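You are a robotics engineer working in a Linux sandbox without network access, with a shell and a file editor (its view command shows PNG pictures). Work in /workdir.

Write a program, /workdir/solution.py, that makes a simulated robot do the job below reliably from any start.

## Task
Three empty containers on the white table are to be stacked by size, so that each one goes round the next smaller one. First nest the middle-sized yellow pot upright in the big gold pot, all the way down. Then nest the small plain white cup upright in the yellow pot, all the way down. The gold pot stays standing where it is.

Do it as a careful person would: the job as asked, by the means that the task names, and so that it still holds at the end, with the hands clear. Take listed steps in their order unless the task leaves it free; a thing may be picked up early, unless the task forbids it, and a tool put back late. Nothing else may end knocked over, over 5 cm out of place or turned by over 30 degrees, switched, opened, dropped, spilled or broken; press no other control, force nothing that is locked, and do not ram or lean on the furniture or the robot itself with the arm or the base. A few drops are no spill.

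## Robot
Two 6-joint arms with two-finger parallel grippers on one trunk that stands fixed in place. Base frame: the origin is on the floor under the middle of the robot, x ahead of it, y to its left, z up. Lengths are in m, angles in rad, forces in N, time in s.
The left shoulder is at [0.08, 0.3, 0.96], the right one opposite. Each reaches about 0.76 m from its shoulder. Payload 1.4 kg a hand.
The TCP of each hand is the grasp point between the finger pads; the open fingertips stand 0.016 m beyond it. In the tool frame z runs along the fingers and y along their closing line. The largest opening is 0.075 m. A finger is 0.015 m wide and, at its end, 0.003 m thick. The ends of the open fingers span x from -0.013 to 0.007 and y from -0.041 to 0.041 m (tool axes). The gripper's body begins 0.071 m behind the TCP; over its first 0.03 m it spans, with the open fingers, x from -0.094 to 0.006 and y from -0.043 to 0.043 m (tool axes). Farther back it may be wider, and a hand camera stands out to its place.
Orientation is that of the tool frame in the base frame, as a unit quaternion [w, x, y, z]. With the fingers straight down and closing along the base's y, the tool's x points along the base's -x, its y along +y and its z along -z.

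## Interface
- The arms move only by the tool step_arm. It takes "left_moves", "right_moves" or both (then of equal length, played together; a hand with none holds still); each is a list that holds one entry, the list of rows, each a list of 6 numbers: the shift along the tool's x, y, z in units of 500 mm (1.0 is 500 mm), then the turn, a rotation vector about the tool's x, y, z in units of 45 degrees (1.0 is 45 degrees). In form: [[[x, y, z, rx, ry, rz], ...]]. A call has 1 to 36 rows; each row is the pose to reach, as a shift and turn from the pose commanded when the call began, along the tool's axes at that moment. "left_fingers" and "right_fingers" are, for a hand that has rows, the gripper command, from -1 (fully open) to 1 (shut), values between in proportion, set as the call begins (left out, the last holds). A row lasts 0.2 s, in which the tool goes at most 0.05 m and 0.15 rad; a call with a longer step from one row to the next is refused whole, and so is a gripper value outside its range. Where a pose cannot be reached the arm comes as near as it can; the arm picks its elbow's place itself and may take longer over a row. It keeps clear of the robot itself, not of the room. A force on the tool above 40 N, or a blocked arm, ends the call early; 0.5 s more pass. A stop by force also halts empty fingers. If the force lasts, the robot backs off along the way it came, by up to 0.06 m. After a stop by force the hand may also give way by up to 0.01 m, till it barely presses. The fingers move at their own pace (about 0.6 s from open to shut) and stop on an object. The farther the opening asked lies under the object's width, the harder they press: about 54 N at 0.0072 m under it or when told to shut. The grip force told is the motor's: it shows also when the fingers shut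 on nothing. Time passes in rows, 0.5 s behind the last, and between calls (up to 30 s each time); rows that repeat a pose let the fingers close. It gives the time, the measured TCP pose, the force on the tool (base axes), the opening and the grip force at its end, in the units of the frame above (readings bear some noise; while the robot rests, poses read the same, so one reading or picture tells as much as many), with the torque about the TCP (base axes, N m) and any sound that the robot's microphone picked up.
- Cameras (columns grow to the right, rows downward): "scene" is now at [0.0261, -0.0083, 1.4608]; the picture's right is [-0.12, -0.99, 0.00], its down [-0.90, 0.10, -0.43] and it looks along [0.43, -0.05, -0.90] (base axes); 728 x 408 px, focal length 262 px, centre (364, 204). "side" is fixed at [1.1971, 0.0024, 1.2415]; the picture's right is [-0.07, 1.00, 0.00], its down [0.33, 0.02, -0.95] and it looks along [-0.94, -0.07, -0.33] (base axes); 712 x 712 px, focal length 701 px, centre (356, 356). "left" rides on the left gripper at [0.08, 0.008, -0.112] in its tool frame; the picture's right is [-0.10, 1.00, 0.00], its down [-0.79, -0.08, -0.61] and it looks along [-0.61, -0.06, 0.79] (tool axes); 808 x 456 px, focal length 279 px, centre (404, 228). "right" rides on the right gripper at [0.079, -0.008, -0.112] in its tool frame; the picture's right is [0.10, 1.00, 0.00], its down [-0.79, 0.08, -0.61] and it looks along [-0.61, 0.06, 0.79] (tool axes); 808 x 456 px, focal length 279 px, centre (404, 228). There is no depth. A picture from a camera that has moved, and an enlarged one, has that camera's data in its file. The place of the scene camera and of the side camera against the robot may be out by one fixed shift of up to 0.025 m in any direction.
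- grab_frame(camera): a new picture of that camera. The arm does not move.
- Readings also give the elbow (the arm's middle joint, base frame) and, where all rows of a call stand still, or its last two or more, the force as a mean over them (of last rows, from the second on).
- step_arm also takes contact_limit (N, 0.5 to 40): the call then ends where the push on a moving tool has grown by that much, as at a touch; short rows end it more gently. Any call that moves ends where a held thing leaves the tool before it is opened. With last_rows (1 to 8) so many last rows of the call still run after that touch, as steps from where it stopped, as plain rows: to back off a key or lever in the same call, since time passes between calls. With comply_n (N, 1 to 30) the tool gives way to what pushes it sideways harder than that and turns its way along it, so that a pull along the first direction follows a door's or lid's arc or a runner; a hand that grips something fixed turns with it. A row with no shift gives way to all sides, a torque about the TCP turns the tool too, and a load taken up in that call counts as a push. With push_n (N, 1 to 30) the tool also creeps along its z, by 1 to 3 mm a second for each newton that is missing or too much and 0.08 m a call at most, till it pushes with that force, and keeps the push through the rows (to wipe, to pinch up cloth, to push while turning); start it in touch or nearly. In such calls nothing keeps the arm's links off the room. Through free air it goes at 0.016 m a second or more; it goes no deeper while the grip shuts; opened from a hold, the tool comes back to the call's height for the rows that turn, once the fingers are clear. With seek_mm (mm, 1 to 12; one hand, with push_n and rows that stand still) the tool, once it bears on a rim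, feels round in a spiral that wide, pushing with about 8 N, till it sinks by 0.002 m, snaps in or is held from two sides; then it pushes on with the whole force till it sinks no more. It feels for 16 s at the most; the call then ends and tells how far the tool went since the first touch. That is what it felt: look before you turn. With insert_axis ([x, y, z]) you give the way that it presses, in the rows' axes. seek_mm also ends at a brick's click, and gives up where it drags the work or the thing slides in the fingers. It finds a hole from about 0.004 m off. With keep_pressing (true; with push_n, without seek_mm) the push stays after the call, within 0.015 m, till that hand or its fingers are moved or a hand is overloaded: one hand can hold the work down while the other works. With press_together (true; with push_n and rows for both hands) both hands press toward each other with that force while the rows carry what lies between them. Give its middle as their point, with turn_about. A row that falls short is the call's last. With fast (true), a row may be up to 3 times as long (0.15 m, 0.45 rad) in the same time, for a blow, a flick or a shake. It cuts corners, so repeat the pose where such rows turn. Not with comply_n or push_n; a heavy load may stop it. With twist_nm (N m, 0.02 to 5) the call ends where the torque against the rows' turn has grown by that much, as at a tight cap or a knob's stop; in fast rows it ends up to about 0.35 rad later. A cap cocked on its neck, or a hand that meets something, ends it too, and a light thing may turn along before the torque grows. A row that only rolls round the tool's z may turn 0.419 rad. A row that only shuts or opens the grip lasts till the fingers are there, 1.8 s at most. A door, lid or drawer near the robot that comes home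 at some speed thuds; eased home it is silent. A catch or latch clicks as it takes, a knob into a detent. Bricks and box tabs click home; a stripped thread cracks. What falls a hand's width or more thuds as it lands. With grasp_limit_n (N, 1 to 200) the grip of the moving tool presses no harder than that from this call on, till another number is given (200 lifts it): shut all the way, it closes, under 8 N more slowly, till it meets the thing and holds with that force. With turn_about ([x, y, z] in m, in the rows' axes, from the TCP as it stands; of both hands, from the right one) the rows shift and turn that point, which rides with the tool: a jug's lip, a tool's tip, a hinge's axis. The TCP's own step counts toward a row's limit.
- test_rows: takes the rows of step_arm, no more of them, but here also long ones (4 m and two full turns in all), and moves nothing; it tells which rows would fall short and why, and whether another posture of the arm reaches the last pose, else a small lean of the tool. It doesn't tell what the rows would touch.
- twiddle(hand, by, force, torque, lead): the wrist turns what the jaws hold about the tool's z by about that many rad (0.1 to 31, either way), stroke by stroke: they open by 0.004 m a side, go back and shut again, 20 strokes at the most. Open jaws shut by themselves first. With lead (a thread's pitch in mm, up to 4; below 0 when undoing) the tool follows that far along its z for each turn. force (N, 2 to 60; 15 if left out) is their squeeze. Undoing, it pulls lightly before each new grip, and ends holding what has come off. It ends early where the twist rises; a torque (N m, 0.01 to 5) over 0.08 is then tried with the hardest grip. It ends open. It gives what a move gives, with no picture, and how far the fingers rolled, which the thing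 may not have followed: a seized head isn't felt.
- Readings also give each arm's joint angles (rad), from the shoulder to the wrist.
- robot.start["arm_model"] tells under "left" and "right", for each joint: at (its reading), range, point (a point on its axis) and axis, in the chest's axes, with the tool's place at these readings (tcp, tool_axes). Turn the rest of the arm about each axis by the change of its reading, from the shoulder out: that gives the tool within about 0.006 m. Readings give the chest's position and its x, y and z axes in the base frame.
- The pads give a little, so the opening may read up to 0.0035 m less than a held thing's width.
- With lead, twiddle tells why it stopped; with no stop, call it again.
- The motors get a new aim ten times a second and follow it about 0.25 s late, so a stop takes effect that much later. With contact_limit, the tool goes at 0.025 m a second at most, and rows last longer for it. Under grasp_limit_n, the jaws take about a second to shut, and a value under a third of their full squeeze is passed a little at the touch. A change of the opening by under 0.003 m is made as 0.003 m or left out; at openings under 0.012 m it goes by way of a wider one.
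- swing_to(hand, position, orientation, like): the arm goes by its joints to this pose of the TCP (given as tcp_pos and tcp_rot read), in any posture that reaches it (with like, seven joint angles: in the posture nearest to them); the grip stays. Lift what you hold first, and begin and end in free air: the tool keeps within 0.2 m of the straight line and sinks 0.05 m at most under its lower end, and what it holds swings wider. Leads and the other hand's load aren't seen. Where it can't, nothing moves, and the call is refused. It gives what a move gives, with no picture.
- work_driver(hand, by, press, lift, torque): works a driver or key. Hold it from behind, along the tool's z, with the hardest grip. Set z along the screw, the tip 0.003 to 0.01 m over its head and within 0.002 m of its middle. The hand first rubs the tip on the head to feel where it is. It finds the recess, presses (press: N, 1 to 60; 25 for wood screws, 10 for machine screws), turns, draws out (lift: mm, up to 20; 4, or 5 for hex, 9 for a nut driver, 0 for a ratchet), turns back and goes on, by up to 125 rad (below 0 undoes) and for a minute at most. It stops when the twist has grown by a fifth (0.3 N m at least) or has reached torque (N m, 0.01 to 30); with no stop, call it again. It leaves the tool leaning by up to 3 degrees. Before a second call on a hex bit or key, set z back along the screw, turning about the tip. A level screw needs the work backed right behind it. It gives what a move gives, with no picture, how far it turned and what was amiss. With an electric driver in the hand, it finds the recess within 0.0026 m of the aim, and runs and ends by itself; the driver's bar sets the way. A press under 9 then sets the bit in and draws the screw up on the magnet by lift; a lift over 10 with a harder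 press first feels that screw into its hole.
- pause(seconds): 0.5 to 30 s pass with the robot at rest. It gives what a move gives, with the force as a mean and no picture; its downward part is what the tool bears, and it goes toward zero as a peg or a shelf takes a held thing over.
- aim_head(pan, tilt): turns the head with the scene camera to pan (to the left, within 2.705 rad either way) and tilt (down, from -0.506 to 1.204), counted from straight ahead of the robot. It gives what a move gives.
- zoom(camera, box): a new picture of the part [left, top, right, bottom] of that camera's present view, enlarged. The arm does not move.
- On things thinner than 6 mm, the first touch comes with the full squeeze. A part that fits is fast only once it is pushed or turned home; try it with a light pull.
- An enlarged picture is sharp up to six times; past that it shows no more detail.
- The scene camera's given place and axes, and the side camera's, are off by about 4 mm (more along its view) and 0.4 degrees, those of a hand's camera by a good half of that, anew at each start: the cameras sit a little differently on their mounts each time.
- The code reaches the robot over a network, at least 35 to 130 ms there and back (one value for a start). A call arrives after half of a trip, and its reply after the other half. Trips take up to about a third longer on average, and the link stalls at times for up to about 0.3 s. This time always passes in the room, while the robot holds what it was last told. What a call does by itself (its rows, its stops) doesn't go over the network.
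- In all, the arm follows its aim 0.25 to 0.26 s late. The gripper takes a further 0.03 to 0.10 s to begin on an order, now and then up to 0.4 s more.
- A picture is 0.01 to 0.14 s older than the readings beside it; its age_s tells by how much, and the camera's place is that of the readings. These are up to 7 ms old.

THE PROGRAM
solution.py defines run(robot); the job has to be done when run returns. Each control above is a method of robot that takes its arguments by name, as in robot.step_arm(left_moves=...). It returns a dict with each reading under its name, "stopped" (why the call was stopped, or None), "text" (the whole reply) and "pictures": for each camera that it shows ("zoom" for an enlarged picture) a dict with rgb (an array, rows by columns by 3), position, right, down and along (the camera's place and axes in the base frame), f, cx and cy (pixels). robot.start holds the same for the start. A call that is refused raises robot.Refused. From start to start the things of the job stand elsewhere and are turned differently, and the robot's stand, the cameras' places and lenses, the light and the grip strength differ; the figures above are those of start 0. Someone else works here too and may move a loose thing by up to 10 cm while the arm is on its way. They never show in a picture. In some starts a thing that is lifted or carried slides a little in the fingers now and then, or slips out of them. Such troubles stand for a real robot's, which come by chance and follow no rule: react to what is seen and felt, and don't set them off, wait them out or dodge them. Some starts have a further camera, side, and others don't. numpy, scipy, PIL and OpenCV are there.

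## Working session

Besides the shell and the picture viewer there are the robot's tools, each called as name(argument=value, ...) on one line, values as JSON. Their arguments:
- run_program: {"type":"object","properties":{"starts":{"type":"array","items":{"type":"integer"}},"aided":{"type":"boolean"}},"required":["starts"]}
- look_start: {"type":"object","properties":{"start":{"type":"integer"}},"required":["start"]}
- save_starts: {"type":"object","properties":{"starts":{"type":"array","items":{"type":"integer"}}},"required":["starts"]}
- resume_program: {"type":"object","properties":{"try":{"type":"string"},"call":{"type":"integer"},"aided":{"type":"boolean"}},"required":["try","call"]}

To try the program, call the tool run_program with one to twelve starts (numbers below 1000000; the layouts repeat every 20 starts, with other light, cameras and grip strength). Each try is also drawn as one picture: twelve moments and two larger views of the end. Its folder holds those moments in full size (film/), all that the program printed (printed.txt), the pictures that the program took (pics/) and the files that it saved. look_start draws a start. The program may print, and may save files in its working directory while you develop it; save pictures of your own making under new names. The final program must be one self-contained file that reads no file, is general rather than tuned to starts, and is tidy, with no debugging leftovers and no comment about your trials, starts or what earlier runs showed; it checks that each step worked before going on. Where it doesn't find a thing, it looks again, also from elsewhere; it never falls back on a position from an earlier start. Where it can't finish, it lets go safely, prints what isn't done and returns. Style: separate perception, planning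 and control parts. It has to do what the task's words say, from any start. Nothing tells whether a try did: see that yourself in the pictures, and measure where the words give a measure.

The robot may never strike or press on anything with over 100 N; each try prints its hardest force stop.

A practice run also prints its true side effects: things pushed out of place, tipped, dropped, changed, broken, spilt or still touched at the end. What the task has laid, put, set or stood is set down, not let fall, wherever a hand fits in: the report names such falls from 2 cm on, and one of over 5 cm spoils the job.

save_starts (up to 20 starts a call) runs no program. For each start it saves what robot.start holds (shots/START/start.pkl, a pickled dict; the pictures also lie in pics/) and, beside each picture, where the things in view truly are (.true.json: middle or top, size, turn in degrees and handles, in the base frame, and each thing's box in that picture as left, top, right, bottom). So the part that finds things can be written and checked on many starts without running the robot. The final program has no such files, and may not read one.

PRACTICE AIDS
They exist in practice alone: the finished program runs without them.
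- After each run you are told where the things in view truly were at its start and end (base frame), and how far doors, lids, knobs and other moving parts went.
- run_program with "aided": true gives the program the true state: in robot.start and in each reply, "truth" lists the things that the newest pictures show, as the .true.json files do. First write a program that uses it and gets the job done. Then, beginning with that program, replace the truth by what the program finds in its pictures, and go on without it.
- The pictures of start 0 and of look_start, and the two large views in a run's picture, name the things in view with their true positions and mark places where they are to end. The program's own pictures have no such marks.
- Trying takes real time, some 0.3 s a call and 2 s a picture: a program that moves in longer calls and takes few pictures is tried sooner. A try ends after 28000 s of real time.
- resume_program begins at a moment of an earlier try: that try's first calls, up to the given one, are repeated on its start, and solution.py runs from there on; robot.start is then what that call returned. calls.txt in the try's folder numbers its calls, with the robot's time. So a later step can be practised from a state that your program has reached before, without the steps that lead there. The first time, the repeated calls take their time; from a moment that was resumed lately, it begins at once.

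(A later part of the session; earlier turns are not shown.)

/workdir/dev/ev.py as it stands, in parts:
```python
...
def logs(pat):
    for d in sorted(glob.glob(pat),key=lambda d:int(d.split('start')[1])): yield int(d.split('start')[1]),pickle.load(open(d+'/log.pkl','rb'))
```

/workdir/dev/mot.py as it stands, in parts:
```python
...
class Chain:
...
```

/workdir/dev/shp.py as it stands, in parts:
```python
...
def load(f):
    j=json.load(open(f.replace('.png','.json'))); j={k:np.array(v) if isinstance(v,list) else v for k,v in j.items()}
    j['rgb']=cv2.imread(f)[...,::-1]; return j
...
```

```bash
cd /workdir; cat dev/p1_per.py
```

```text
# ---------------------------------------------------------------------------
# Perception
# ---------------------------------------------------------------------------

class View:
    """A picture with its camera; `blinds` are convex bodies that hide parts of it."""

    def __init__(self, picture, blinds=()):
        self.rgb = np.ascontiguousarray(picture["rgb"], dtype=np.uint8)
        self.eye = np.array(picture["position"], float)
        self.basis = unit(np.array([picture[k] for k in ("right", "down", "along")], float))
        self.focal = float(picture["f"])
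        self.centre = np.array([picture["cx"], picture["cy"]]) - 0.5
        self.size = np.array(self.rgb.shape[1::-1])
        self.lab = cv2.cvtColor(self.rgb.astype(np.float32) / 255, cv2.COLOR_RGB2Lab)
        self.lab[..., 1:] *= 0.5
        self.hsv = cv2.cvtColor(cv2.blur(self.rgb.astype(np.float32) / 255, (3, 3)),
                                cv2.COLOR_RGB2HSV)
        self.clear = np.ones(self.rgb.shape[:2], np.uint8)
        for corners in blinds:
            self.hide(corners)
        self.clear[:2], self.clear[-2:], self.clear[:, :2], self.clear[:, -2:] = 0, 0, 0, 0
        self.fields = {}

    def depth(self, points):
        return (points - self.eye) @ self.basis[2]

    def project(self, points):
        local = (points - self.eye) @ self.basis.T
        return self.centre + self.focal * local[..., :2] / np.maximum(local[..., 2:], 1e-3)

    def hide(self, corners):
        corners = corners[self.depth(corners) > 0.01]
        if len(corners) > 2:
            pixels = np.clip(self.project(corners), -2e4, 2e4).astype(np.int32)
            cv2.fillConvexPoly(self.clear, cv2.convexHull(pixels), 0)

    def sample(self, image, pixels):
        index = np.clip(np.rint(pixels), 0, self.size - 1).astype(int)
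        return image[index[..., 1], index[..., 0]]

    def radius_of(self, vessel):
        """The radius of the vessel's rim, in pixels."""
        return self.focal * vessel.shape.radius / max(self.depth(vessel.rim), 0.05)

    def edges(self, blur):
        """Smoothed colours, their noise, and edge directions as doubled-angle vectors."""
        blur = round(float(blur), 1)
        if blur not in self.fields:
            smooth = cv2.GaussianBlur(self.lab, (0, 0), blur)
            gx = cv2.Sobel(smooth, cv2.CV_32F, 1, 0, scale=1 / 8)
            gy = cv2.Sobel(smooth, cv2.CV_32F, 0, 1, scale=1 / 8)
            xx, yy, xy = (gx * gx).sum(2), (gy * gy).sum(2), (gx * gy).sum(2)
            noise = max(2.0 * np.sqrt(np.percentile((xx + yy)[::3, ::3], 25)), 0.5 / blur)
            field = np.dstack([yy - xx, -2 * xy]) / (xx + yy + noise ** 2)[..., None]
            self.fields[blur] = smooth, noise, field
        return self.fields[blur]

    def tinted(self, shape, pixels):
        """Whether these pixels have the container's colour."""
        hue, saturation, value = np.moveaxis(self.sample(self.hsv, pixels), -1, 0)
        low, high = shape.saturation
        if low == 0:
            return (saturation <= high) & (value > 0.3)
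        return (saturation >= low) & (hue > 24) & (hue < 68) & (value > 0.1)


class Outline:
    """The edges that a container shows to a camera, as sampled curves."""

    def __init__(self, shape, count):
        self.shape = shape
        t = (np.arange(count) + 0.5) / count
        along = (np.arange(count // 2) + 0.5) / (count // 2)
        far, near = (1 - 2 * t, 2 * np.pi * t), (2 * t - 1, 0.0)
        inner = shape.radius - shape.wall
        taper = shape.radius + (shape.foot_radius - shape.radius) * along
        # A sample's angle is (factor * silhouette angle + offset).  The weights hold
        # for a camera above the rim, beside the wall and below the foot.
        curves = [
            (*far, shape.radius, 0.0, False, (1.0, 0.0, 0.0)),
            (*near, inner, 0.0, False, (1.0, 0.0, 0.0)),
            (*far, inner, 0.0, False, (0.25, 0.0, 0.0)),
            (*near, shape.radius, 0.0, False, (0.25, 1.0, 1.0)),
            (*near, shape.foot_radius, shape.height, False, (0.6, 0.6, 0.6)),
            (*far, shape.foot_radius, shape.height, False, (0.0, 0.0, 1.0)),
            (1.0, 0.0, taper, shape.height * along, True, (1.3, 1.3, 1.3)),
            (-1.0, 0.0, taper, shape.height * along, True, (1.3, 1.3, 1.3)),
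        ]
        columns = [np.broadcast_arrays(*curve[:5], *curve[5]) for curve in curves]
        table = np.concatenate(columns, axis=1)
        self.factor, self.offset, self.radius, self.drop = table[:4]
        self.straight, self.weights = table[4] > 0, table[5:]

    def _frames(self, eye, rims, axes):
        shape = self.shape
        rise = ((eye - rims) * axes).sum(1)
        radial = eye - rims - rise[:, None] * axes
        widening = (shape.radius - shape.foot_radius) / shape.height
        cosine = (shape.radius + widening * rise) / np.maximum(np.linalg.norm(radial, axis=1), 1e-6)
        facing = unit(radial)
        silhouette = np.arccos(np.clip(cosine, -0.99, 0.99))
        return rise, facing[:, None], np.cross(axes, facing)[:, None], silhouette[:, None]

    def draw(self, view, rims, axes):
        """Pixels, unit tangents and weights of the samples, for many poses at once."""
        shape = self.shape
        rise, facing, beside, silhouette = self._frames(view.eye, rims, axes)
        angle = (self.factor * silhouette + self.offset)[..., None]
        cos, sin = np.cos(angle), np.sin(angle)
        outward = cos * facing + sin * beside
        points = rims[:, None] + self.radius[:, None] * outward - self.drop[:, None] * axes[:, None]
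        slant = axes[:, None] + outward * (shape.radius - shape.foot_radius) / shape.height
        tangents = np.where(self.straight[:, None], slant, cos * beside - sin * facing)
        pixels = view.project(points)
        tangents = unit(view.project(points + 1e-4 * tangents) - pixels)
        return pixels, tangents, self.weights[(rise < 0).astype(int) + (rise < -shape.height)]

    def wall_pixels(self, view, rims, axes):
        """Pixels spread over the outer wall that faces the camera, and over the opening."""
        shape = self.shape
        _, facing, beside, silhouette = self._frames(view.eye, rims, axes)
        share, drop = np.array(list(product(np.linspace(-0.6, 0.6, 5), (0.2, 0.5, 0.8)))).T
        angle = (share * silhouette)[..., None]
        radius = shape.radius + (shape.foot_radius - shape.radius) * drop
        wall = (radius[:, None] * (np.cos(angle) * facing + np.sin(angle) * beside)
                - shape.height * drop[:, None] * axes[:, None])
        a, b = shape.radius * np.array(list(product((-0.5, 0.0, 0.5), repeat=2))).T[..., None]
        return view.project(rims[:, None] + np.hstack([wall, a * facing + b * beside]))


def agreement(view, outline, rims, axes, blur):
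    """How well each pose's outline and colour agree with the picture, up to 1."""
    pixels, tangents, weights = outline.draw(view, rims, axes)
    seen = weights * view.sample(view.clear, pixels)
    field = view.sample(view.edges(blur)[2], pixels)
    tx, ty = tangents[..., 0], tangents[..., 1]
    aligned = field[..., 0] * (tx * tx - ty * ty) + field[..., 1] * 2 * tx * ty
    edges = (seen * aligned).sum(1) / np.maximum(seen.sum(1), 0.5 * weights.sum(1))
    wall = outline.wall_pixels(view, rims, axes)
    bare = view.sample(view.clear, wall)
    tint = (view.tinted(outline.shape, wall) * bare).sum(1) / np.maximum(bare.sum(1), 1)
    return edges * np.clip(tint / 0.7, 0.0, 1.0)


def nearest_edges(view, pixels, tangents, window, blur):
    """Signed distance to the best edge across each outline sample, and trust in it."""
    smooth, noise, _ = view.edges(blur)
    normals = tangents[:, ::-1] * [-1, 1]
    steps = np.linspace(-1.0, 1.0, 25) * (window + blur)
    spots = (pixels[:, None, None] + normals[:, None, None] * steps[:, None, None]
             + tangents[:, None, None] * np.array([-1.5, 0.0, 1.5])[:, None] * blur)
    profile = np.stack([map_coordinates(smooth[..., k], [spots[..., 1], spots[..., 0]], order=1,
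                                        mode="nearest").mean(2) for k in range(3)], -1)
    pitch = steps[1] - steps[0]
    slope = np.linalg.norm(np.gradient(profile, pitch, axis=1), axis=2)
    before, middle, after = slope[:, :-2], slope[:, 1:-1], slope[:, 2:]
    strength = middle ** 2 / (middle ** 2 + noise ** 2)
    peaks = (middle >= before) & (middle > after) & (view.sample(view.clear, spots[:, 1:-1, 1]) > 0)
    appeal = peaks * np.sqrt(middle) * strength * np.exp(-(steps[1:-1] / window) ** 2)
    best = np.arange(len(pixels)), appeal.argmax(1)
    bend = np.minimum(before[best] - 2 * middle[best] + after[best], -1e-9)
    distance = steps[1:-1][best[1]] + pitch * np.clip((before - after)[best] / (2 * bend), -0.5, 0.5)
    return normals, distance, peaks[best] * strength[best]


@dataclass(frozen=True)
class Doubt:
    """How far a guess may be off: sideways, in height, and in the direction of its axis."""

    sideways: float
    height: float
    lean: float

    @property
    def scales(self):
        return np.array([self.sideways, self.sideways, self.height, self.lean, self.lean])


def varied(guess, changes):
    """Rims and axes of the guess under rows of changes (shift x, y, z; two leans)."""
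    return guess.rim + changes[:, :3], unit(guess.axis + changes[:, 3:] @ across(guess.axis))


def refine(view, guess, doubt, change):
    """Pull the outline onto the picture's edges; returns the change from the guess."""
    outline = Outline(guess.shape, 32)
    probes = np.vstack([np.zeros(5), np.diag([1e-4] * 3 + [1e-3] * 2)])
    rims, _ = varied(guess, change[None])
    radius = view.radius_of(replace(guess, rim=rims[0]))
    for share in (0.12, 0.12, 0.08, 0.08, 0.05, 0.05, 0.03, 0.03, 0.02, 0.02):
        window = max(share * radius, 1.5)
        pixels, tangents, weights = outline.draw(view, *varied(guess, change + probes))
        used = (weights[0] * view.sample(view.clear, pixels[0])) > 0
        if used.sum() < 12:
            break
        pixels, weights = pixels[:, used], weights[0, used]
        normals, distance, trust = nearest_edges(view, pixels[0], tangents[0, used], window,
                                                 2.0 if window > 6 else 1.0)
        jacobian = ((pixels[1:] - pixels[0]) * normals).sum(2).T / probes.sum(1)[1:]
        step = np.zeros(5)
        for _ in range(3):
            misfit = (distance - jacobian @ step) / (0.5 * window)
            weighted = jacobian.T * (weights * trust / (1 + misfit ** 2) / (2.0 * window) ** 2)
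            step = np.linalg.solve(weighted @ jacobian + np.diag(doubt.scales ** -2.0),
                                   weighted @ distance - change / doubt.scales ** 2)
        change = change + step
    return change


def locate(view, guess, doubt, tries=2500):
    """The pose near the guess that fits the picture best, with its match."""
    random = np.random.default_rng(0)
    coarse, fine = Outline(guess.shape, 10), Outline(guess.shape, 32)
    radius = view.radius_of(guess)
    spread = doubt.scales
    changes = random.normal(size=(tries, 5)) * spread
    for share in (0.12, 0.07, 0.04):
        score = agreement(view, coarse, *varied(guess, changes), max(share * radius, 1.0))
        score -= 0.005 * ((changes / doubt.scales) ** 2).sum(1)
        best = changes[np.argsort(-score)[:30]]
        spread = np.minimum(0.6 * spread, share * np.array([1.5 * guess.shape.radius] * 3 + [0.6] * 2))
        changes = np.vstack([best, np.repeat(best, 40, 0) + random.normal(size=(1200, 5)) * spread])
    changes = np.array([refine(view, guess, doubt, change) for change in best[[0, 3, 9, 20]]])
    rims, axes = varied(guess, changes)
    score = agreement(view, fine, rims, axes, max(0.015 * radius, 1.0))
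    k = int(np.argmax(score - 0.003 * ((changes / doubt.scales) ** 2).sum(1)))
    return Vessel(guess.shape, rims[k], axes[k], float(score[k]))


def candidates(view, shape, rims, axes, count):
    """The best-fitting few of many poses, no two of them at the same place."""
    outline = Outline(shape, 10)
    parts = np.array_split(np.arange(len(rims)), len(rims) // 4000 + 1)
    blur = max(0.1 * view.radius_of(Vessel(shape, rims.mean(0), UP)), 1.0)
    score = np.concatenate([agreement(view, outline, rims[k], axes[k], blur) for k in parts])
    pixels, found = view.project(rims), []
    while len(found) < count and score.max() > 0.2:
        k = int(score.argmax())
        found.append(Vessel(shape, rims[k], axes[k], float(score[k])))
        score[np.linalg.norm(pixels - pixels[k], axis=1) < view.radius_of(found[-1])] = 0.0
    return found
```

```bash
cd /workdir; cat dev/mot.py; echo -----; cat dev/h.py; echo -----; cat dev/x.py; echo ------; cat dev/ev.py; echo -----; cat dev/mont.py; echo ----; cat solution.py
```

```text
import numpy as np
from scipy.spatial.transform import Rotation
UP = np.array([0.0, 0.0, 1.0])
def unit(v): return v / np.linalg.norm(v, axis=-1, keepdims=True)
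def turn(rotvec): return Rotation.from_rotvec(rotvec).as_matrix()
def turn_of(matrix): return Rotation.from_matrix(matrix).as_rotvec()
def attitude(heading, tilt):
    ahead = np.array([np.cos(heading), np.sin(heading), 0.0])
    z = ahead * np.sin(tilt) - UP * np.cos(tilt)
    y = np.cross(UP, ahead)
    return np.column_stack([np.cross(y, z), y, z])
class Chain:
    def __init__(self, start, side):
        model = start["arm_model"][side]
        chest, origin = np.array(start["chest axes"]).T, np.array(start["chest position"])
        self.live = np.linalg.norm(model["axis"], axis=1) > 0.5
        self.rest = np.array(model["at"])[self.live]
        self.limits = np.array(model["range"])[self.live]
        self.points = np.array(model["point"])[self.live] @ chest.T + origin
        self.axes = unit(np.array(model["axis"])[self.live] @ chest.T)
        self.tcp = chest @ model["tcp"] + origin
        self.tool = Rotation.from_matrix(chest @ np.array(model["tool_axes"]).T).as_matrix()
    def forward(self, q):
        rot, shift, points, axes = np.eye(3), np.zeros(3), [], []
        for point, axis, step in zip(self.points, self.axes, turn(self.axes * (q - self.rest)[:, None])):
            points.append(rot @ point + shift); axes.append(rot @ axis)
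            shift = shift + rot @ (point - step @ point); rot = rot @ step
        return rot @ self.tcp + shift, rot @ self.tool, np.array(points), np.array(axes)
    def inverse(self, p, R, q):
        for _ in range(40):
            at, rot, points, axes = self.forward(q)
            error = np.r_[p - at, 0.2 * turn_of(R @ rot.T)]
            if np.linalg.norm(error) < 5e-5: break
            J = np.vstack([np.cross(axes, at - points).T, 0.2 * axes.T])
            step = J.T @ np.linalg.solve(J @ J.T + 2e-5 * np.eye(6), error)
            q = np.clip(q + step / max(1.0, np.abs(step).max() / 0.2), self.limits[:,0]+.02,self.limits[:,1]-.02)
        return q, np.linalg.norm(error)
FRICTION=np.array([4,12,8,6,6,5.5])*1e-3
def follow(h,a,way,speed=.03,gap=None,hold=1,**kw):
    if not hasattr(h,'lag'): h.lag={s:np.zeros(6) for s in('left','right')};h.ch={s:Chain(h.robot.start,s) for s in('left','right')}
    ch=h.ch[a];p,R=h.pose(a)
    q,_=ch.inverse(p,R,np.array(h.r[a+'_joint angles'])[ch.live])
    way=[(p,R)]+[(np.array(x),y) for x,y in way]
    L=[max(np.linalg.norm(b[0]-c[0])/speed,np.linalg.norm(turn_of(b[1].T@c[1]))/.11,1e-6) for b,c in zip(way,way[1:])]
    S=np.r_[0,np.cumsum(L)];n=int(np.clip(np.ceil(1.5*S[-1]),2,34))
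    lead=h.lag[a];cp,cR=ch.forward(q+lead)[:2];rows=[]
    for u in np.arange(1,n+1)/n:
        s=S[-1]*u*u*(3-2*u);i=min(np.searchsorted(S,s,side='right')-1,len(L)-1);f=(s-S[i])/L[i]
        pp=way[i][0]+(way[i+1][0]-way[i][0])*f;RR=way[i][1]@turn(f*turn_of(way[i][1].T@way[i+1][1]))
        q2,e=ch.inverse(pp,RR,q)
        if e>1e-3: print('   unreachable',e)
        lead=np.clip(lead+8*(q2-q),-FRICTION,FRICTION);q=q2
        tp,tR=ch.forward(q+lead)[:2]
        rows.append([float(x) for x in np.r_[cR.T@(tp-cp)/.5,turn_of(cR.T@tR)/(np.pi/4)]])
    k={a+'_moves':[rows+rows[-1:]*hold]}
    if gap is not None:k[a+'_fingers']=float(1-gap/.0375)
    h.r=h.robot.step_arm(**k,**kw);h.upd(h.r)
    p1,R1=h.pose(a);qm,_=ch.inverse(p1,R1,q)
    h.lag[a]=np.clip(q+lead-qm,-FRICTION,FRICTION)
    print(f"  {a} t={h.r['time']} err",np.round((p1-way[-1][0])*1e3,1),np.round(np.degrees(turn_of(R1@way[-1][1].T)),1),'F',h.r[a+'_wrist_force'],'gap',h.r[a+'_finger_gap'],h.r[a+'_gripper_force'],h.r['stopped'] or '',[l for l in h.r['text'].split('\n') if 'sound' in l or 'hear' in l or 'short' in l] or '')
-----
import numpy as np,pickle
from scipy.spatial.transform import Rotation as Rot, Slerp
from kin import *
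np.set_printoptions(precision=4,suppress=True,linewidth=160)
def proj(p,P):
    d=np.array(P)-p['position']
    return np.array([p['cx']+p['f']*d@p['right']/(d@p['along']),p['cy']+p['f']*d@p['down']/(d@p['along'])]),d@p['along']
class H:
    def __init__(s,robot):
        s.robot=robot;s.r=robot.start;s.pics=dict(robot.start['pictures']);s.T={t['name']:t for t in robot.start.get('truth',[])};s.log=[]
        s.kin={a:Kin(robot.start,a) for a in('left','right')}
    def pose(s,a):
        q=s.r[a+'_tcp_rot'];return np.array(s.r[a+'_tcp_pos']),Rot.from_quat([*q[1:],q[0]]).as_matrix()
    def upd(s,r):
        for t in r.get('truth',[]): s.T[t['name']]=t
    def move(s,a,p,R=None,gap=None,step=.025,hold=1,**kw):
        p0,R0=s.pose(a); R=R0 if R is None else R; p=p0 if p is None else np.array(p)
        d=R0.T@(p-p0); w=Rot.from_matrix(R0.T@R).as_rotvec()
        n=min(34,max(1,int(np.ceil(1.5*max(np.linalg.norm(d)/step,np.linalg.norm(w)/.12)))))
        u=np.arange(1,n+1)/n;u=u*u*(3-2*u);u=np.r_[u,[1]*hold]
        rows=[list(np.r_[d*x/.5,w*x/(np.pi/4)]) for x in u]
        k={a+'_moves':[rows]}
        if gap is not None:k[a+'_fingers']=float(1-gap/.0375)
        s.r=s.robot.step_arm(**k,**kw);s.upd(s.r)
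        p1,R1=s.pose(a)
        print(f"  {a} t={s.r['time']} err",np.round((p1-p)*1e3,1),np.round(np.degrees(Rot.from_matrix(R1@R.T).as_rotvec()),1),'F',s.r[a+'_wrist_force'],'gap',s.r[a+'_finger_gap'],s.r[a+'_gripper_force'],s.r['stopped'] or '',[l for l in s.r['text'].split('\n') if 'sound' in l or 'hear' in l])
        return s.r
    def grip(s,a,gap,n=5,**kw): return s.move(a,None,gap=gap,hold=n,**kw)
    def frame(s,cam,tag=''):
        r=s.robot.grab_frame(camera=cam);s.upd(r);s.pics[cam]=r['pictures'][cam];s.keep(r['pictures'][cam],cam,tag);return r['pictures'][cam]
    def keep(s,p,cam,tag): s.log.append(dict(pic=p,cam=cam,tag=tag,T=dict(s.T),r={k:v for k,v in s.r.items() if k not in('pictures','text','truth')}))
    def zoom(s,cam,P,size,tag=''):
        p=s.pics[cam];uv,d=proj(p,P);hh,ww=p['rgb'].shape[:2];h=p['f']*size/d;w=h*ww/hh
        u=np.clip(uv[0],w,ww-w);v=np.clip(uv[1],h,hh-h)
        r=s.robot.zoom(camera=cam,box=[int(u-w),int(v-h),int(u+w),int(v+h)]);s.upd(r);s.keep(r['pictures']['zoom'],cam+'z',tag);return r['pictures']['zoom']
    def show(s,n): t=s.T[n];print('   TRUE',n,t['centre'],'tilt',t['tilt'],'yaw',t['yaw'],t['foot_top_z'])
    def save(s): pickle.dump(s.log,open('log.pkl','wb'))
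def azim(a,p): return np.arctan2(p[1]-(.3 if a=='left' else -.3),p[0]-.06)
-----
from h import *
from mot import follow,attitude
import sol
from sol import View,locate,Doubt,Vessel,YELLOW,WHITE,GOLD,UP,turn_onto,level,unit,angle_between,product,turn,turn_of
SH={'marker pot':YELLOW,'pencil pot':GOLD,'mixing cup':WHITE}
def box(xs,ys,zs): return np.array(list(product(xs,ys,zs)))
def hand_parts(gap):
    fingers=[]
    for sign in (-1,1):
        tip=box((-0.013,0.009),(-.002,.006),(0.019,))
        root=box((-0.094,0.008),(-.002,.032),(-0.062,))
        fingers.append((np.vstack([tip,root])+[0,gap/2,0])*[1,sign,1])
    return fingers+[box((-0.094,0.006),(-.055,.055),(-0.062,-0.1))]
def park(a):
    sy=1 if a=='left' else -1;az=.4 if a=='left' else -.1
    return np.array([.06+.26*np.cos(az),.3*sy+.26*np.sin(az),1.05]),attitude(az,.7)
def see(h,a,guess,doubt,tag=''):
    p,R=h.pose(a);pic=h.frame(a,tag)
    v=View(pic,[P@R.T+p for P in hand_parts(h.r[a+'_finger_gap'])])
    return locate(v,guess,doubt)
def rel(h,a,f):
    p,R=h.pose(a);hd=unit(np.cross(R[:,1],f.axis));B=np.array([hd,np.cross(f.axis,hd),f.axis])
    return f"tcp-rim {np.round(B@(p-f.rim)*1e3,1)} tilt {np.degrees(angle_between(R[:,2],-f.axis)):.1f} roll {np.degrees(R[:,1]@f.axis):.1f} m{f.match:.2f}"
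------
import sys,pickle,glob,time
from sol import *
from mont import montage
np.set_printoptions(precision=1,suppress=True,linewidth=170)
SH={'marker pot':YELLOW,'pencil pot':GOLD,'mixing cup':WHITE}
def truth(e,n):
    t=e['T'][n];return Vessel(SH[n],np.array([*t['centre'][:2],t['foot_top_z'][1]]),UP)
def overlay(view,v,txt='',crop=True):
    im=view.rgb.copy();im[view.clear==0]=im[view.clear==0]*0.6+np.array([0,60,0])
    for x in (v if isinstance(v,list) else [v]):
        px,_,w=Outline(x.shape,24).draw(view,x.rim[None],x.axis[None])
        for p,k in zip(px[0],w[0]):
            if k>.3 and abs(p).max()<5000: cv2.circle(im,(int(round(p[0])),int(round(p[1]))),1,(255,0,0),-1)
    cv2.putText(im,txt,(5,im.shape[0]-12),0,.9,(0,0,255),2);return im
def logs(pat):
    for d in sorted(glob.glob(pat),key=lambda d:int(d.split('start')[1])): yield int(d.split('start')[1]),pickle.load(open(d+'/log.pkl','rb'))
-----
import sys,pickle,cv2,numpy as np
def montage(ims,cols,w,out):
    ims=[cv2.resize(i,(w,int(i.shape[0]*w/i.shape[1])),interpolation=cv2.INTER_AREA) for i in ims]
    rows=[]
    for r in range(0,len(ims),cols):
        g=ims[r:r+cols];h=max(i.shape[0] for i in g)
        g=[np.pad(i,((0,h-i.shape[0]),(0,0),(0,0))) for i in g]+[np.zeros((h,w,3),np.uint8)]*(cols-len(g))
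        rows.append(np.hstack(g))
    cv2.imwrite(out,np.vstack(rows)[...,::-1])
if __name__=='__main__':
    L=pickle.load(open(sys.argv[1]+'/log.pkl','rb'));ims=[]
    for i,e in enumerate(L):
        if e['cam'] in sys.argv[2].split(','):
            im=e['pic']['rgb'].copy();cv2.putText(im,f"{i} {e['tag']}",(5,30),0,1,(255,0,0),2);ims.append(im)
    montage(ims,int(sys.argv[3]),int(sys.argv[4]),sys.argv[5] if len(sys.argv)>5 else '/workdir/tmp/a.png')
----
import sys; sys.path.insert(0,'/workdir/dev')
from x import *
def run(robot):
    out=sys.stdout;sys.stdout=open("dbg.txt","w",buffering=1)
    def P(*a): print(*a,file=out);print(*a)
    h=H(robot);a='left'
    p,R=h.pose(a);follow(h,a,[(p+[0,0,.07],R),park(a)],gap=.012)
    for n in ('marker pot','mixing cup'):
      for tilt,depth in ((15,.008),(33,.014),(45,.009),(45,.014),(53,.007),(53,.011),(60,.004),(60,.008)):
        h.frame('scene')
        c=np.array(h.T[n]['centre']);c[2]=h.T[n]['foot_top_z'][1]
        az=azim(a,c);R=attitude(az,np.radians(tilt));fw=np.array([np.cos(az),np.sin(az),0])
        follow(h,a,[(c+[0,0,.08],R),(c+[0,0,.045],R)])
        f=see(h,a,Vessel(SH[n],c,UP),Doubt(.04,.012,.07))
        if np.linalg.norm(f.rim-c)>.03: continue
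        E=turn_onto(UP,f.axis);R=E@R;p,R0=h.pose(a)
        # the container as seen turns with the error, so keep its tool-frame relation
        Et=turn_onto(f.axis,UP);rim=p+Et@(f.rim-p);R=Et.T@attitude(az,np.radians(tilt))
        g=rim-[0,0,depth]
        follow(h,a,[(g+[0,0,.025],R),(g,R)],speed=.02)
        p,_=h.pose(a);f=see(h,a,Vessel(SH[n],p+Et.T@(rim-p),Et.T@UP),Doubt(.004,.004,.02))
        P(n,tilt,depth,'| in:',rel(h,a,f))
        t0=h.r['time'];h.grip(a,.075,n=3);g0=h.r[a+'_finger_gap'];dt=h.r['time']-t0
        follow(h,a,[(g+[0,0,.02],R)]);p,_=h.pose(a)
        f=see(h,a,Vessel(SH[n],p+Et.T@[0,0,depth],Et.T@UP),Doubt(.008,.008,.07),f'{tilt} {depth}');g1=h.r[a+'_finger_gap']
        s=rel(h,a,f);h.r=robot.pause(seconds=5)
        f=see(h,a,f,Doubt(.004,.004,.04))
        P('     held:',s,f'gap {g0} {g1} dt {dt:.1f} | later',rel(h,a,f),h.r[a+'_finger_gap'],'true tilt',h.T[n]['tilt'],h.T[n]['foot_top_z'][0],h.r[a+'_mean force'][2])
        follow(h,a,[(g,R)],speed=.015);h.grip(a,.012,n=3)
        follow(h,a,[(g+[0,0,.08],R)])
      follow(h,a,[park(a)])
    h.save()
```

```bash
cd /workdir; grep -n -B8 -A8 "left the tool" runs/008_start15/dbg.txt | cut -c1-200; cat runs/008_start15/printed.txt | cut -c1-260; ls runs/008_start15; cat dev/kin.py
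```

```text
110-  left t=285.4 err [-3.4  0.6 -6.4] [-0.3  1.  -0.1] F [-0.3, -1.0, -2.3] gap 0.0126 0.1  
111-  left t=287.1 err [-0.1  0.6  0.7] [-0.2  0.1  0.4] F [0.2, 0.0, 1.6] gap 0.0126 0.1  
112-  left t=289.2 err [-0.7  0.2 -1.8] [-0.2  0.4 -0.2] F [0.2, -0.7, 2.8] gap 0.0126 0.1  
113-mixing cup 53 0.007 | in: tcp-rim [-0.7 -2.1 -8.2] tilt 52.3 roll 0.0 m0.70
114-  left t=295.8 err [4.9 1.8 5.5] [ 0.4 -1.6 -0. ] F [1.2, 0.1, 2.8] gap 0.0489 0.1  []
115-  left t=297.0 err [-5.8 -2.6 -8.3] [-0.8  2.1 -0. ] F [-0.2, 0.7, -2.5] gap 0.0489 0.0  
116-     held: tcp-rim [ 5.4 -0.3 -3.3] tilt 53.1 roll -0.0 m0.81 gap 0.0489 0.0489 dt 6.6 | later tcp-rim [ 5.2  0.1 -3.7] tilt 52.9 roll 0.1 m0.77 0.0489 true tilt 1 0.769 -2.75
117-  left t=304.8 err [1.7 1.7 3.7] [ 0.1 -0.5 -0.1] F [0.4, -0.9, 3.9] gap 0.0489 0.1  
118:  left t=307.1 err [ 0.5 -0.6  0.4] [ 0.  -0.1 -0. ] F [0.2, -0.7, -0.8] gap 0.0117 0.0 stopped in row 4 (left hand): the held thing left the tool; the commanded pose is now the measured one []
119-  left t=308.7 err [ 2.  -0.3  5.9] [ 0.2 -0.7  0.1] F [0.3, 0.5, -2.5] gap 0.0117 0.0  
120-  left t=310.2 err [0.7 1.  5.3] [ 0.  -0.3  0.3] F [0.3, 0.6, 2.0] gap 0.0117 0.0  
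121-  left t=312.5 err [-0.1  1.4 -0.7] [-0.  -0.  -0.1] F [1.2, -1.2, 2.3] gap 0.0117 0.1  
122-mixing cup 53 0.011 | in: tcp-rim [  1.1  -1.  -13.9] tilt 53.0 roll 0.1 m0.70
123-  left t=319.2 err [7.6 2.3 9.8] [ 0.8 -2.5 -0.2] F [-0.6, -0.1, 3.3] gap 0.0489 0.0  []
124-  left t=320.4 err [ -7.1  -2.2 -11.4] [-0.9  2.5  0.3] F [-0.6, 0.4, -3.7] gap 0.0489 0.1  
125-     held: tcp-rim [ 3.3  0.3 -3. ] tilt 50.9 roll 0.2 m0.85 gap 0.0489 0.0489 dt 6.7 | later tcp-rim [ 3.5 -0.1 -2.7] tilt 50.2 roll 0.4 m0.84 0.0495 true tilt 0 0.761 -3.26
126-  left t=328.1 err [4.5 3.5 9.4] [ 0.6 -1.8  0. ] F [-1.3, -0.8, 5.3] gap 0.0498 0.1  
marker pot 15 0.008 | in: tcp-rim [-1.2 -0.3 -8.8] tilt 14.5 roll -0.3 m0.98
     held: tcp-rim [ -1.4  -0.2 -10. ] tilt 14.5 roll -0.3 m0.97 gap 0.0621 0.0621 dt 6.8 | later tcp-rim [-1.7  0.1 -9.8] tilt 14.3 roll -0.3 m0.98 0.0624 true tilt 1 0.774 -3.75
marker pot 33 0.014 | in: tcp-rim [ -0.9   1.  -14.1] tilt 32.3 roll 0.1 m0.95
     held: tcp-rim [ 4.3  0.1 -9. ] tilt 32.3 roll -0.4 m0.98 gap 0.0633 0.0633 dt 6.7 | later tcp-rim [ 4.  -0.  -8.5] tilt 31.6 roll -0.4 m0.98 0.0636 true tilt 2 0.76 -3.98
marker pot 45 0.009 | in: tcp-rim [-1.9  1.  -9.8] tilt 44.5 roll 0.3 m0.88
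     held: tcp-rim [ 2.4 -0.4 -4.2] tilt 46.4 roll -0.8 m0.98 gap 0.0648 0.0648 dt 6.7 | later tcp-rim [ 2.4 -0.4 -3.9] tilt 46.6 roll -0.9 m0.98 0.0651 true tilt 5 0.759 -4.21
marker pot 45 0.014 | in: tcp-rim [ -1.7   0.3 -14.5] tilt 44.6 roll 0.4 m0.89
     held: tcp-rim [ 6.6 -0.2 -5.3] tilt 46.0 roll -0.6 m0.99 gap 0.0642 0.0642 dt 6.7 | later tcp-rim [ 6.2 -0.1 -5.4] tilt 45.4 roll -0.5 m0.98 0.0645 true tilt 3 0.759 -3.05
marker pot 53 0.007 | in: tcp-rim [ 1.5  0.5 -5.3] tilt 52.9 roll 0.3 m0.86
     held: tcp-rim [ 5.5 -0.7 -2.6] tilt 53.3 roll -0.5 m0.94 gap 0.0663 0.0663 dt 6.7 | later tcp-rim [ 5.2 -0.5 -2.1] tilt 53.6 roll -0.6 m0.95 0.0666 true tilt 4 0.76 -4.42
marker pot 53 0.011 | in: tcp-rim [  0.1   1.  -11. ] tilt 52.5 roll 0.7 m0.93
     held: tcp-rim [ 7.7 -0.  -3.3] tilt 53.1 roll -0.2 m0.96 gap 0.0651 0.0657 dt 6.6 | later tcp-rim [ 7.7  0.  -3. ] tilt 53.3 roll -0.3 m0.94 0.0657 true tilt 3 0.759 -3.48
marker pot 60 0.004 | in: tcp-rim [-2.   0.8 -7.1] tilt 59.0 roll 0.4 m0.91
     held: tcp-rim [-14.3  -2.4  11.5] tilt 59.1 roll -0.1 m0.93 gap 0.066 0.075 dt 6.7 | later tcp-rim [-14.5  -2.6  11.7] tilt 59.2 roll -0.1 m0.92 0.075 true tilt 0 0.76 -2.64
marker pot 60 0.008 | in: tcp-rim [-0.5 -0.6 -7. ] tilt 59.5 roll 0.4 m0.94
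     held: tcp-rim [-8.1  0.6  9.9] tilt 58.4 roll 0.5 m0.93 gap 0.075 0.075 dt 2.2 | later tcp-rim [-8.2  0.5  9.9] tilt 58.5 roll 0.5 m0.93 0.075 true tilt 0 0.76 -2.01
mixing cup 15 0.008 | in: tcp-rim [ -0.1  -0.9 -10.6] tilt 14.4 roll 0.2 m0.91
     held: tcp-rim [ -2.4  -0.2 -12.4] tilt 14.4 roll -0.6 m0.90 gap 0.0444 0.0444 dt 6.7 | later tcp-rim [ -2.2  -0.3 -12.6] tilt 14.3 roll -0.6 m0.88 0.0447 true tilt 1 0.78 -2.35
mixing cup 33 0.014 | in: tcp-rim [ -1.3   1.1 -17.2] tilt 32.1 roll 0.1 m0.83
     held: tcp-rim [  6.3  -0.  -11.5] tilt 32.4 roll 0.3 m0.92 gap 0.0456 0.0456 dt 6.7 | later tcp-rim [  6.   -0.4 -11.1] tilt 31.9 roll 0.3 m0.91 0.0459 true tilt 3 0.764 -2.34
mixing cup 45 0.009 | in: tcp-rim [ -0.7   1.5 -10. ] tilt 43.8 roll -0.1 m0.74
     held: tcp-rim [ 4.6 -0.2 -5.2] tilt 44.3 roll 0.4 m0.98 gap 0.0483 0.0483 dt 6.7 | later tcp-rim [ 4.7 -0.2 -5.4] tilt 44.3 roll 0.4 m0.99 0.0483 true tilt 2 0.764 -2.99
mixing cup 45 0.014 | in: tcp-rim [ -0.7  -0.7 -16.4] tilt 44.3 roll -0.1 m0.77
     held: tcp-rim [ 8.6 -0.2 -9.4] tilt 40.0 roll 0.2 m0.90 gap 0.0468 0.0468 dt 6.7 | later tcp-rim [ 8.7 -0.  -9.4] tilt 39.9 roll 0.2 m0.95 0.0468 true tilt 1 0.76 -2.9
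mixing cup 53 0.007 | in: tcp-rim [-0.7 -2.1 -8.2] tilt 52.3 roll 0.0 m0.70
     held: tcp-rim [ 5.4 -0.3 -3.3] tilt 53.1 roll -0.0 m0.81 gap 0.0489 0.0489 dt 6.6 | later tcp-rim [ 5.2  0.1 -3.7] tilt 52.9 roll 0.1 m0.77 0.0489 true tilt 1 0.769 -2.75
mixing cup 53 0.011 | in: tcp-rim [  1.1  -1.  -13.9] tilt 53.0 roll 0.1 m0.70
     held: tcp-rim [ 3.3  0.3 -3. ] tilt 50.9 roll 0.2 m0.85 gap 0.0489 0.0489 dt 6.7 | later tcp-rim [ 3.5 -0.1 -2.7] tilt 50.2 roll 0.4 m0.84 0.0495 true tilt 0 0.761 -3.26
calls.txt
dbg.txt
film
film.png
log.pkl
pics
printed.txt
solution.py
import numpy as np
from scipy.spatial.transform import Rotation as Rot
def rod(a,t):
    K=np.array([[0,-a[2],a[1]],[a[2],0,-a[0]],[-a[1],a[0],0]])
    return np.eye(3)+np.sin(t)*K+(1-np.cos(t))*K@K
class Kin:
    def __init__(s,start,side):
        m=start['arm_model'][side]
        s.idx=[i for i,a in enumerate(m['axis']) if np.linalg.norm(a)>.5]
        C=np.array(start['chest axes']).T; c=np.array(start['chest position'])
        s.at=np.array(m['at'])[s.idx]; s.rng=np.array(m['range'])[s.idx]
        s.pt=np.array(m['point'])[s.idx]@C.T+c
        a=np.array(m['axis'])[s.idx]@C.T; s.ax=a/np.linalg.norm(a,axis=1)[:,None]
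        s.tcp=C@np.array(m['tcp'])+c; s.R=Rot.from_matrix(C@np.array(m['tool_axes']).T).as_matrix()
    def fk(s,q):
        R=np.eye(3);t=np.zeros(3);P=[];A=[]
        for i in range(6):
            P.append(R@s.pt[i]+t);A.append(R@s.ax[i])
            Q=rod(s.ax[i],q[i]-s.at[i]); t=t+R@(s.pt[i]-Q@s.pt[i]);R=R@Q
        return R@s.tcp+t,R@s.R,np.array(P),np.array(A)
    def ik(s,p,R,q0=None,margin=0.03,it=60):
        if q0 is None:
            q=np.array([0,.8,1.8,.8,1.57,0.]); az=np.arctan2(p[1]-s.pt[0][1],p[0]-s.pt[0][0]); q[0]=az*s.ax[0][2]
        else: q=q0.copy()
        for _ in range(it):
            pp,RR,P,A=s.fk(q)
            e=np.r_[p-pp,.2*Rot.from_matrix(R@RR.T).as_rotvec()]
            if np.linalg.norm(e)<2e-4: return q,True
            J=np.vstack([np.cross(A,pp-P).T,.2*A.T])
            dq=J.T@np.linalg.solve(J@J.T+1e-4*np.eye(6),e)
            dq*=min(1,.4/np.abs(dq).max())
            q=np.clip(q+dq,s.rng[:,0]+margin,s.rng[:,1]-margin)
        return q,False
def toolR(az,tilt):
    f=np.array([np.cos(az),np.sin(az),0]);up=np.array([0,0,1.])
    z=f*np.sin(tilt)-up*np.cos(tilt); y=np.cross(up,f)
    return np.column_stack([np.cross(y,z),y,z])
```

View /workdir/start0/pics/000_scene.png

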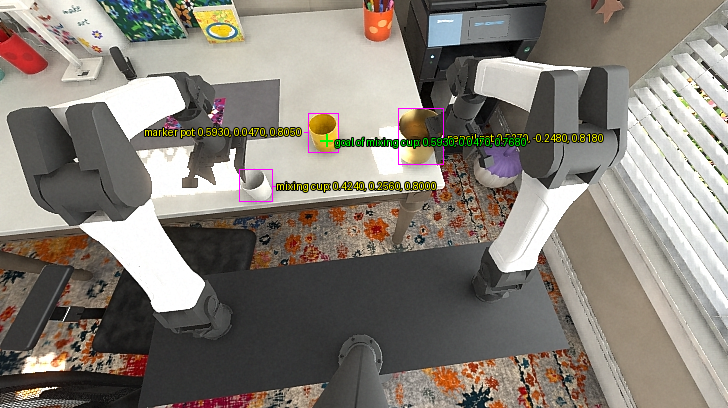

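View /workdir/start0/pics/000_side.png

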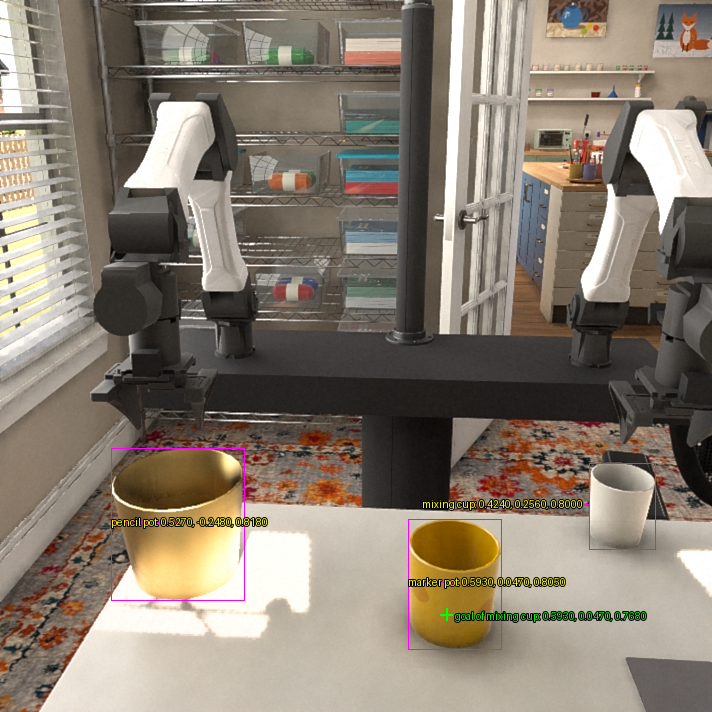

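```bash
cd /workdir/dev; cat > t5.py <<'E'
from ev import *
from mot import Chain,attitude
np.set_printoptions(precision=3,suppress=True,linewidth=170)
st=pickle.load(open('../shots/0/start.pkl','rb'))
c=Chain(st,'left');print(c.limits.T);print(c.points);print(c.axes);print(c.tcp,c.tool,c.rest)
print((c.points-c.tcp)@c.tool)
for s,L in list(logs('../runs/005_start*'))+list(logs('../runs/006_start*')):
    T=L[0]['T'];o=[]
    for n in ('pencil pot','marker pot','mixing cup'):
        p=T[n]['centre'] if n in T else [np.nan]*3;o.append(f"{n[:3]} ({p[0]:.2f},{p[1]:+.2f}) L{np.hypot(p[0]-.06,p[1]-.3):.2f} R{np.hypot(p[0]-.06,p[1]+.3):.2f}")
    print(s,' | '.join(o))
E
python t5.py; cat ../runs/008_start15/calls.txt | head -8
```

```text
[[-2.583 -1.536  0.035 -1.536  0.035 -2.059]
 [ 3.019  2.059  3.054  1.536  3.107  2.059]]
[[0.06  0.3   0.919]
 [0.08  0.3   0.96 ]
 [0.198 0.299 1.196]
 [0.441 0.298 1.129]
 [0.481 0.297 1.055]
 [0.442 0.298 1.02 ]]
[[ 0.     0.    -1.   ]
 [ 0.006  1.     0.   ]
 [ 0.006  1.     0.   ]
 [ 0.006  1.     0.   ]
 [ 1.    -0.006  0.009]
 [-0.009 -0.007  1.   ]]
[0.399 0.299 0.888] [[-1.     0.011  0.009]
 [ 0.011  1.     0.007]
 [-0.009  0.007 -1.   ]] [ 0.006  0.463  1.618  1.052  1.577 -0.005]
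[[ 0.339 -0.003 -0.034]
 [ 0.319 -0.002 -0.075]
 [ 0.199 -0.    -0.31 ]
 [-0.044  0.    -0.24 ]
 [-0.083  0.    -0.166]
 [-0.044 -0.    -0.131]]
0 pen (0.53,-0.25) L0.72 R0.47 | mar (0.59,+0.05) L0.59 R0.64 | mix (0.42,+0.26) L0.37 R0.66
1 pen (0.67,-0.17) L0.77 R0.62 | mar (0.58,+0.03) L0.58 R0.61 | mix (0.64,+0.16) L0.60 R0.75
2 pen (0.61,+0.05) L0.61 R0.65 | mar (0.52,+0.23) L0.46 R0.70 | mix (0.43,+0.46) L0.40 R0.85
3 pen (0.60,-0.11) L0.68 R0.57 | mar (0.53,+0.12) L0.50 R0.63 | mix (0.56,+0.39) L0.51 R0.85
4 pen (0.47,+0.24) L0.41 R0.68 | mar (0.43,+0.48) L0.41 R0.86 | mix (0.23,+0.49) L0.25 R0.81
5 pen (0.53,-0.15) L0.65 R0.49 | mar (0.50,+0.13) L0.47 R0.61 | mix (0.43,+0.33) L0.37 R0.73
6 pen (0.52,-0.16) L0.65 R0.48 | mar (0.69,-0.06) L0.72 R0.67 | mix (0.54,+0.27) L0.48 R0.75
7 pen (0.56,-0.02) L0.59 R0.57 | mar (0.63,+0.18) L0.58 R0.75 | mix (0.54,+0.47) L0.51 R0.91
8 pen (0.52,-0.18) L0.66 R0.48 | mar (0.48,+0.02) L0.50 R0.52 | mix (0.68,+0.10) L0.65 R0.74
9 pen (0.60,-0.09) L0.67 R0.58 | mar (0.53,+0.18) L0.48 R0.67 | mix (0.43,+0.32) L0.37 R0.72
10 pen (0.52,-0.12) L0.62 R0.49 | mar (0.53,+0.07) L0.52 R0.60 | mix (0.48,+0.21) L0.43 R0.66
11 pen (0.53,-0.17) L0.66 R0.48 | mar (0.50,+0.10) L0.49 R0.59 | mix (0.58,+0.32) L0.52 R0.81
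12 pen (0.47,-0.21) L0.66 R0.42 | mar (0.61,+0.03) L0.62 R0.65 | mix (0.50,+0.24) L0.44 R0.70
14 pen (0.58,-0.11) L0.66 R0.55 | mar (0.53,+0.07) L0.52 R0.60 | mix (0.45,+0.34) L0.39 R0.75
15 pen (0.53,+0.03) L0.55 R0.58 | mar (0.48,+0.22) L0.43 R0.67 | mix (0.52,+0.46) L0.49 R0.89
16 pen (0.54,-0.27) L0.75 R0.48 | mar (0.45,-0.09) L0.55 R0.44 | mix (0.60,+0.15) L0.56 R0.70
17 pen (0.41,-0.20) L0.61 R0.36 | mar (0.61,-0.03) L0.64 R0.61 | mix (0.50,+0.28) L0.44 R0.73
19 pen (0.57,-0.20) L0.71 R0.52 | mar (0.63,+0.17) L0.59 R0.74 | mix (0.48,+0.21) L0.43 R0.66
1 3.8 s step_arm
2 3.9 s grab_frame
3 8.1 s step_arm
4 8.2 s grab_frame
5 10.3 s step_arm
6 10.4 s grab_frame
7 17.1 s step_arm
8 18.3 s step_arm
```

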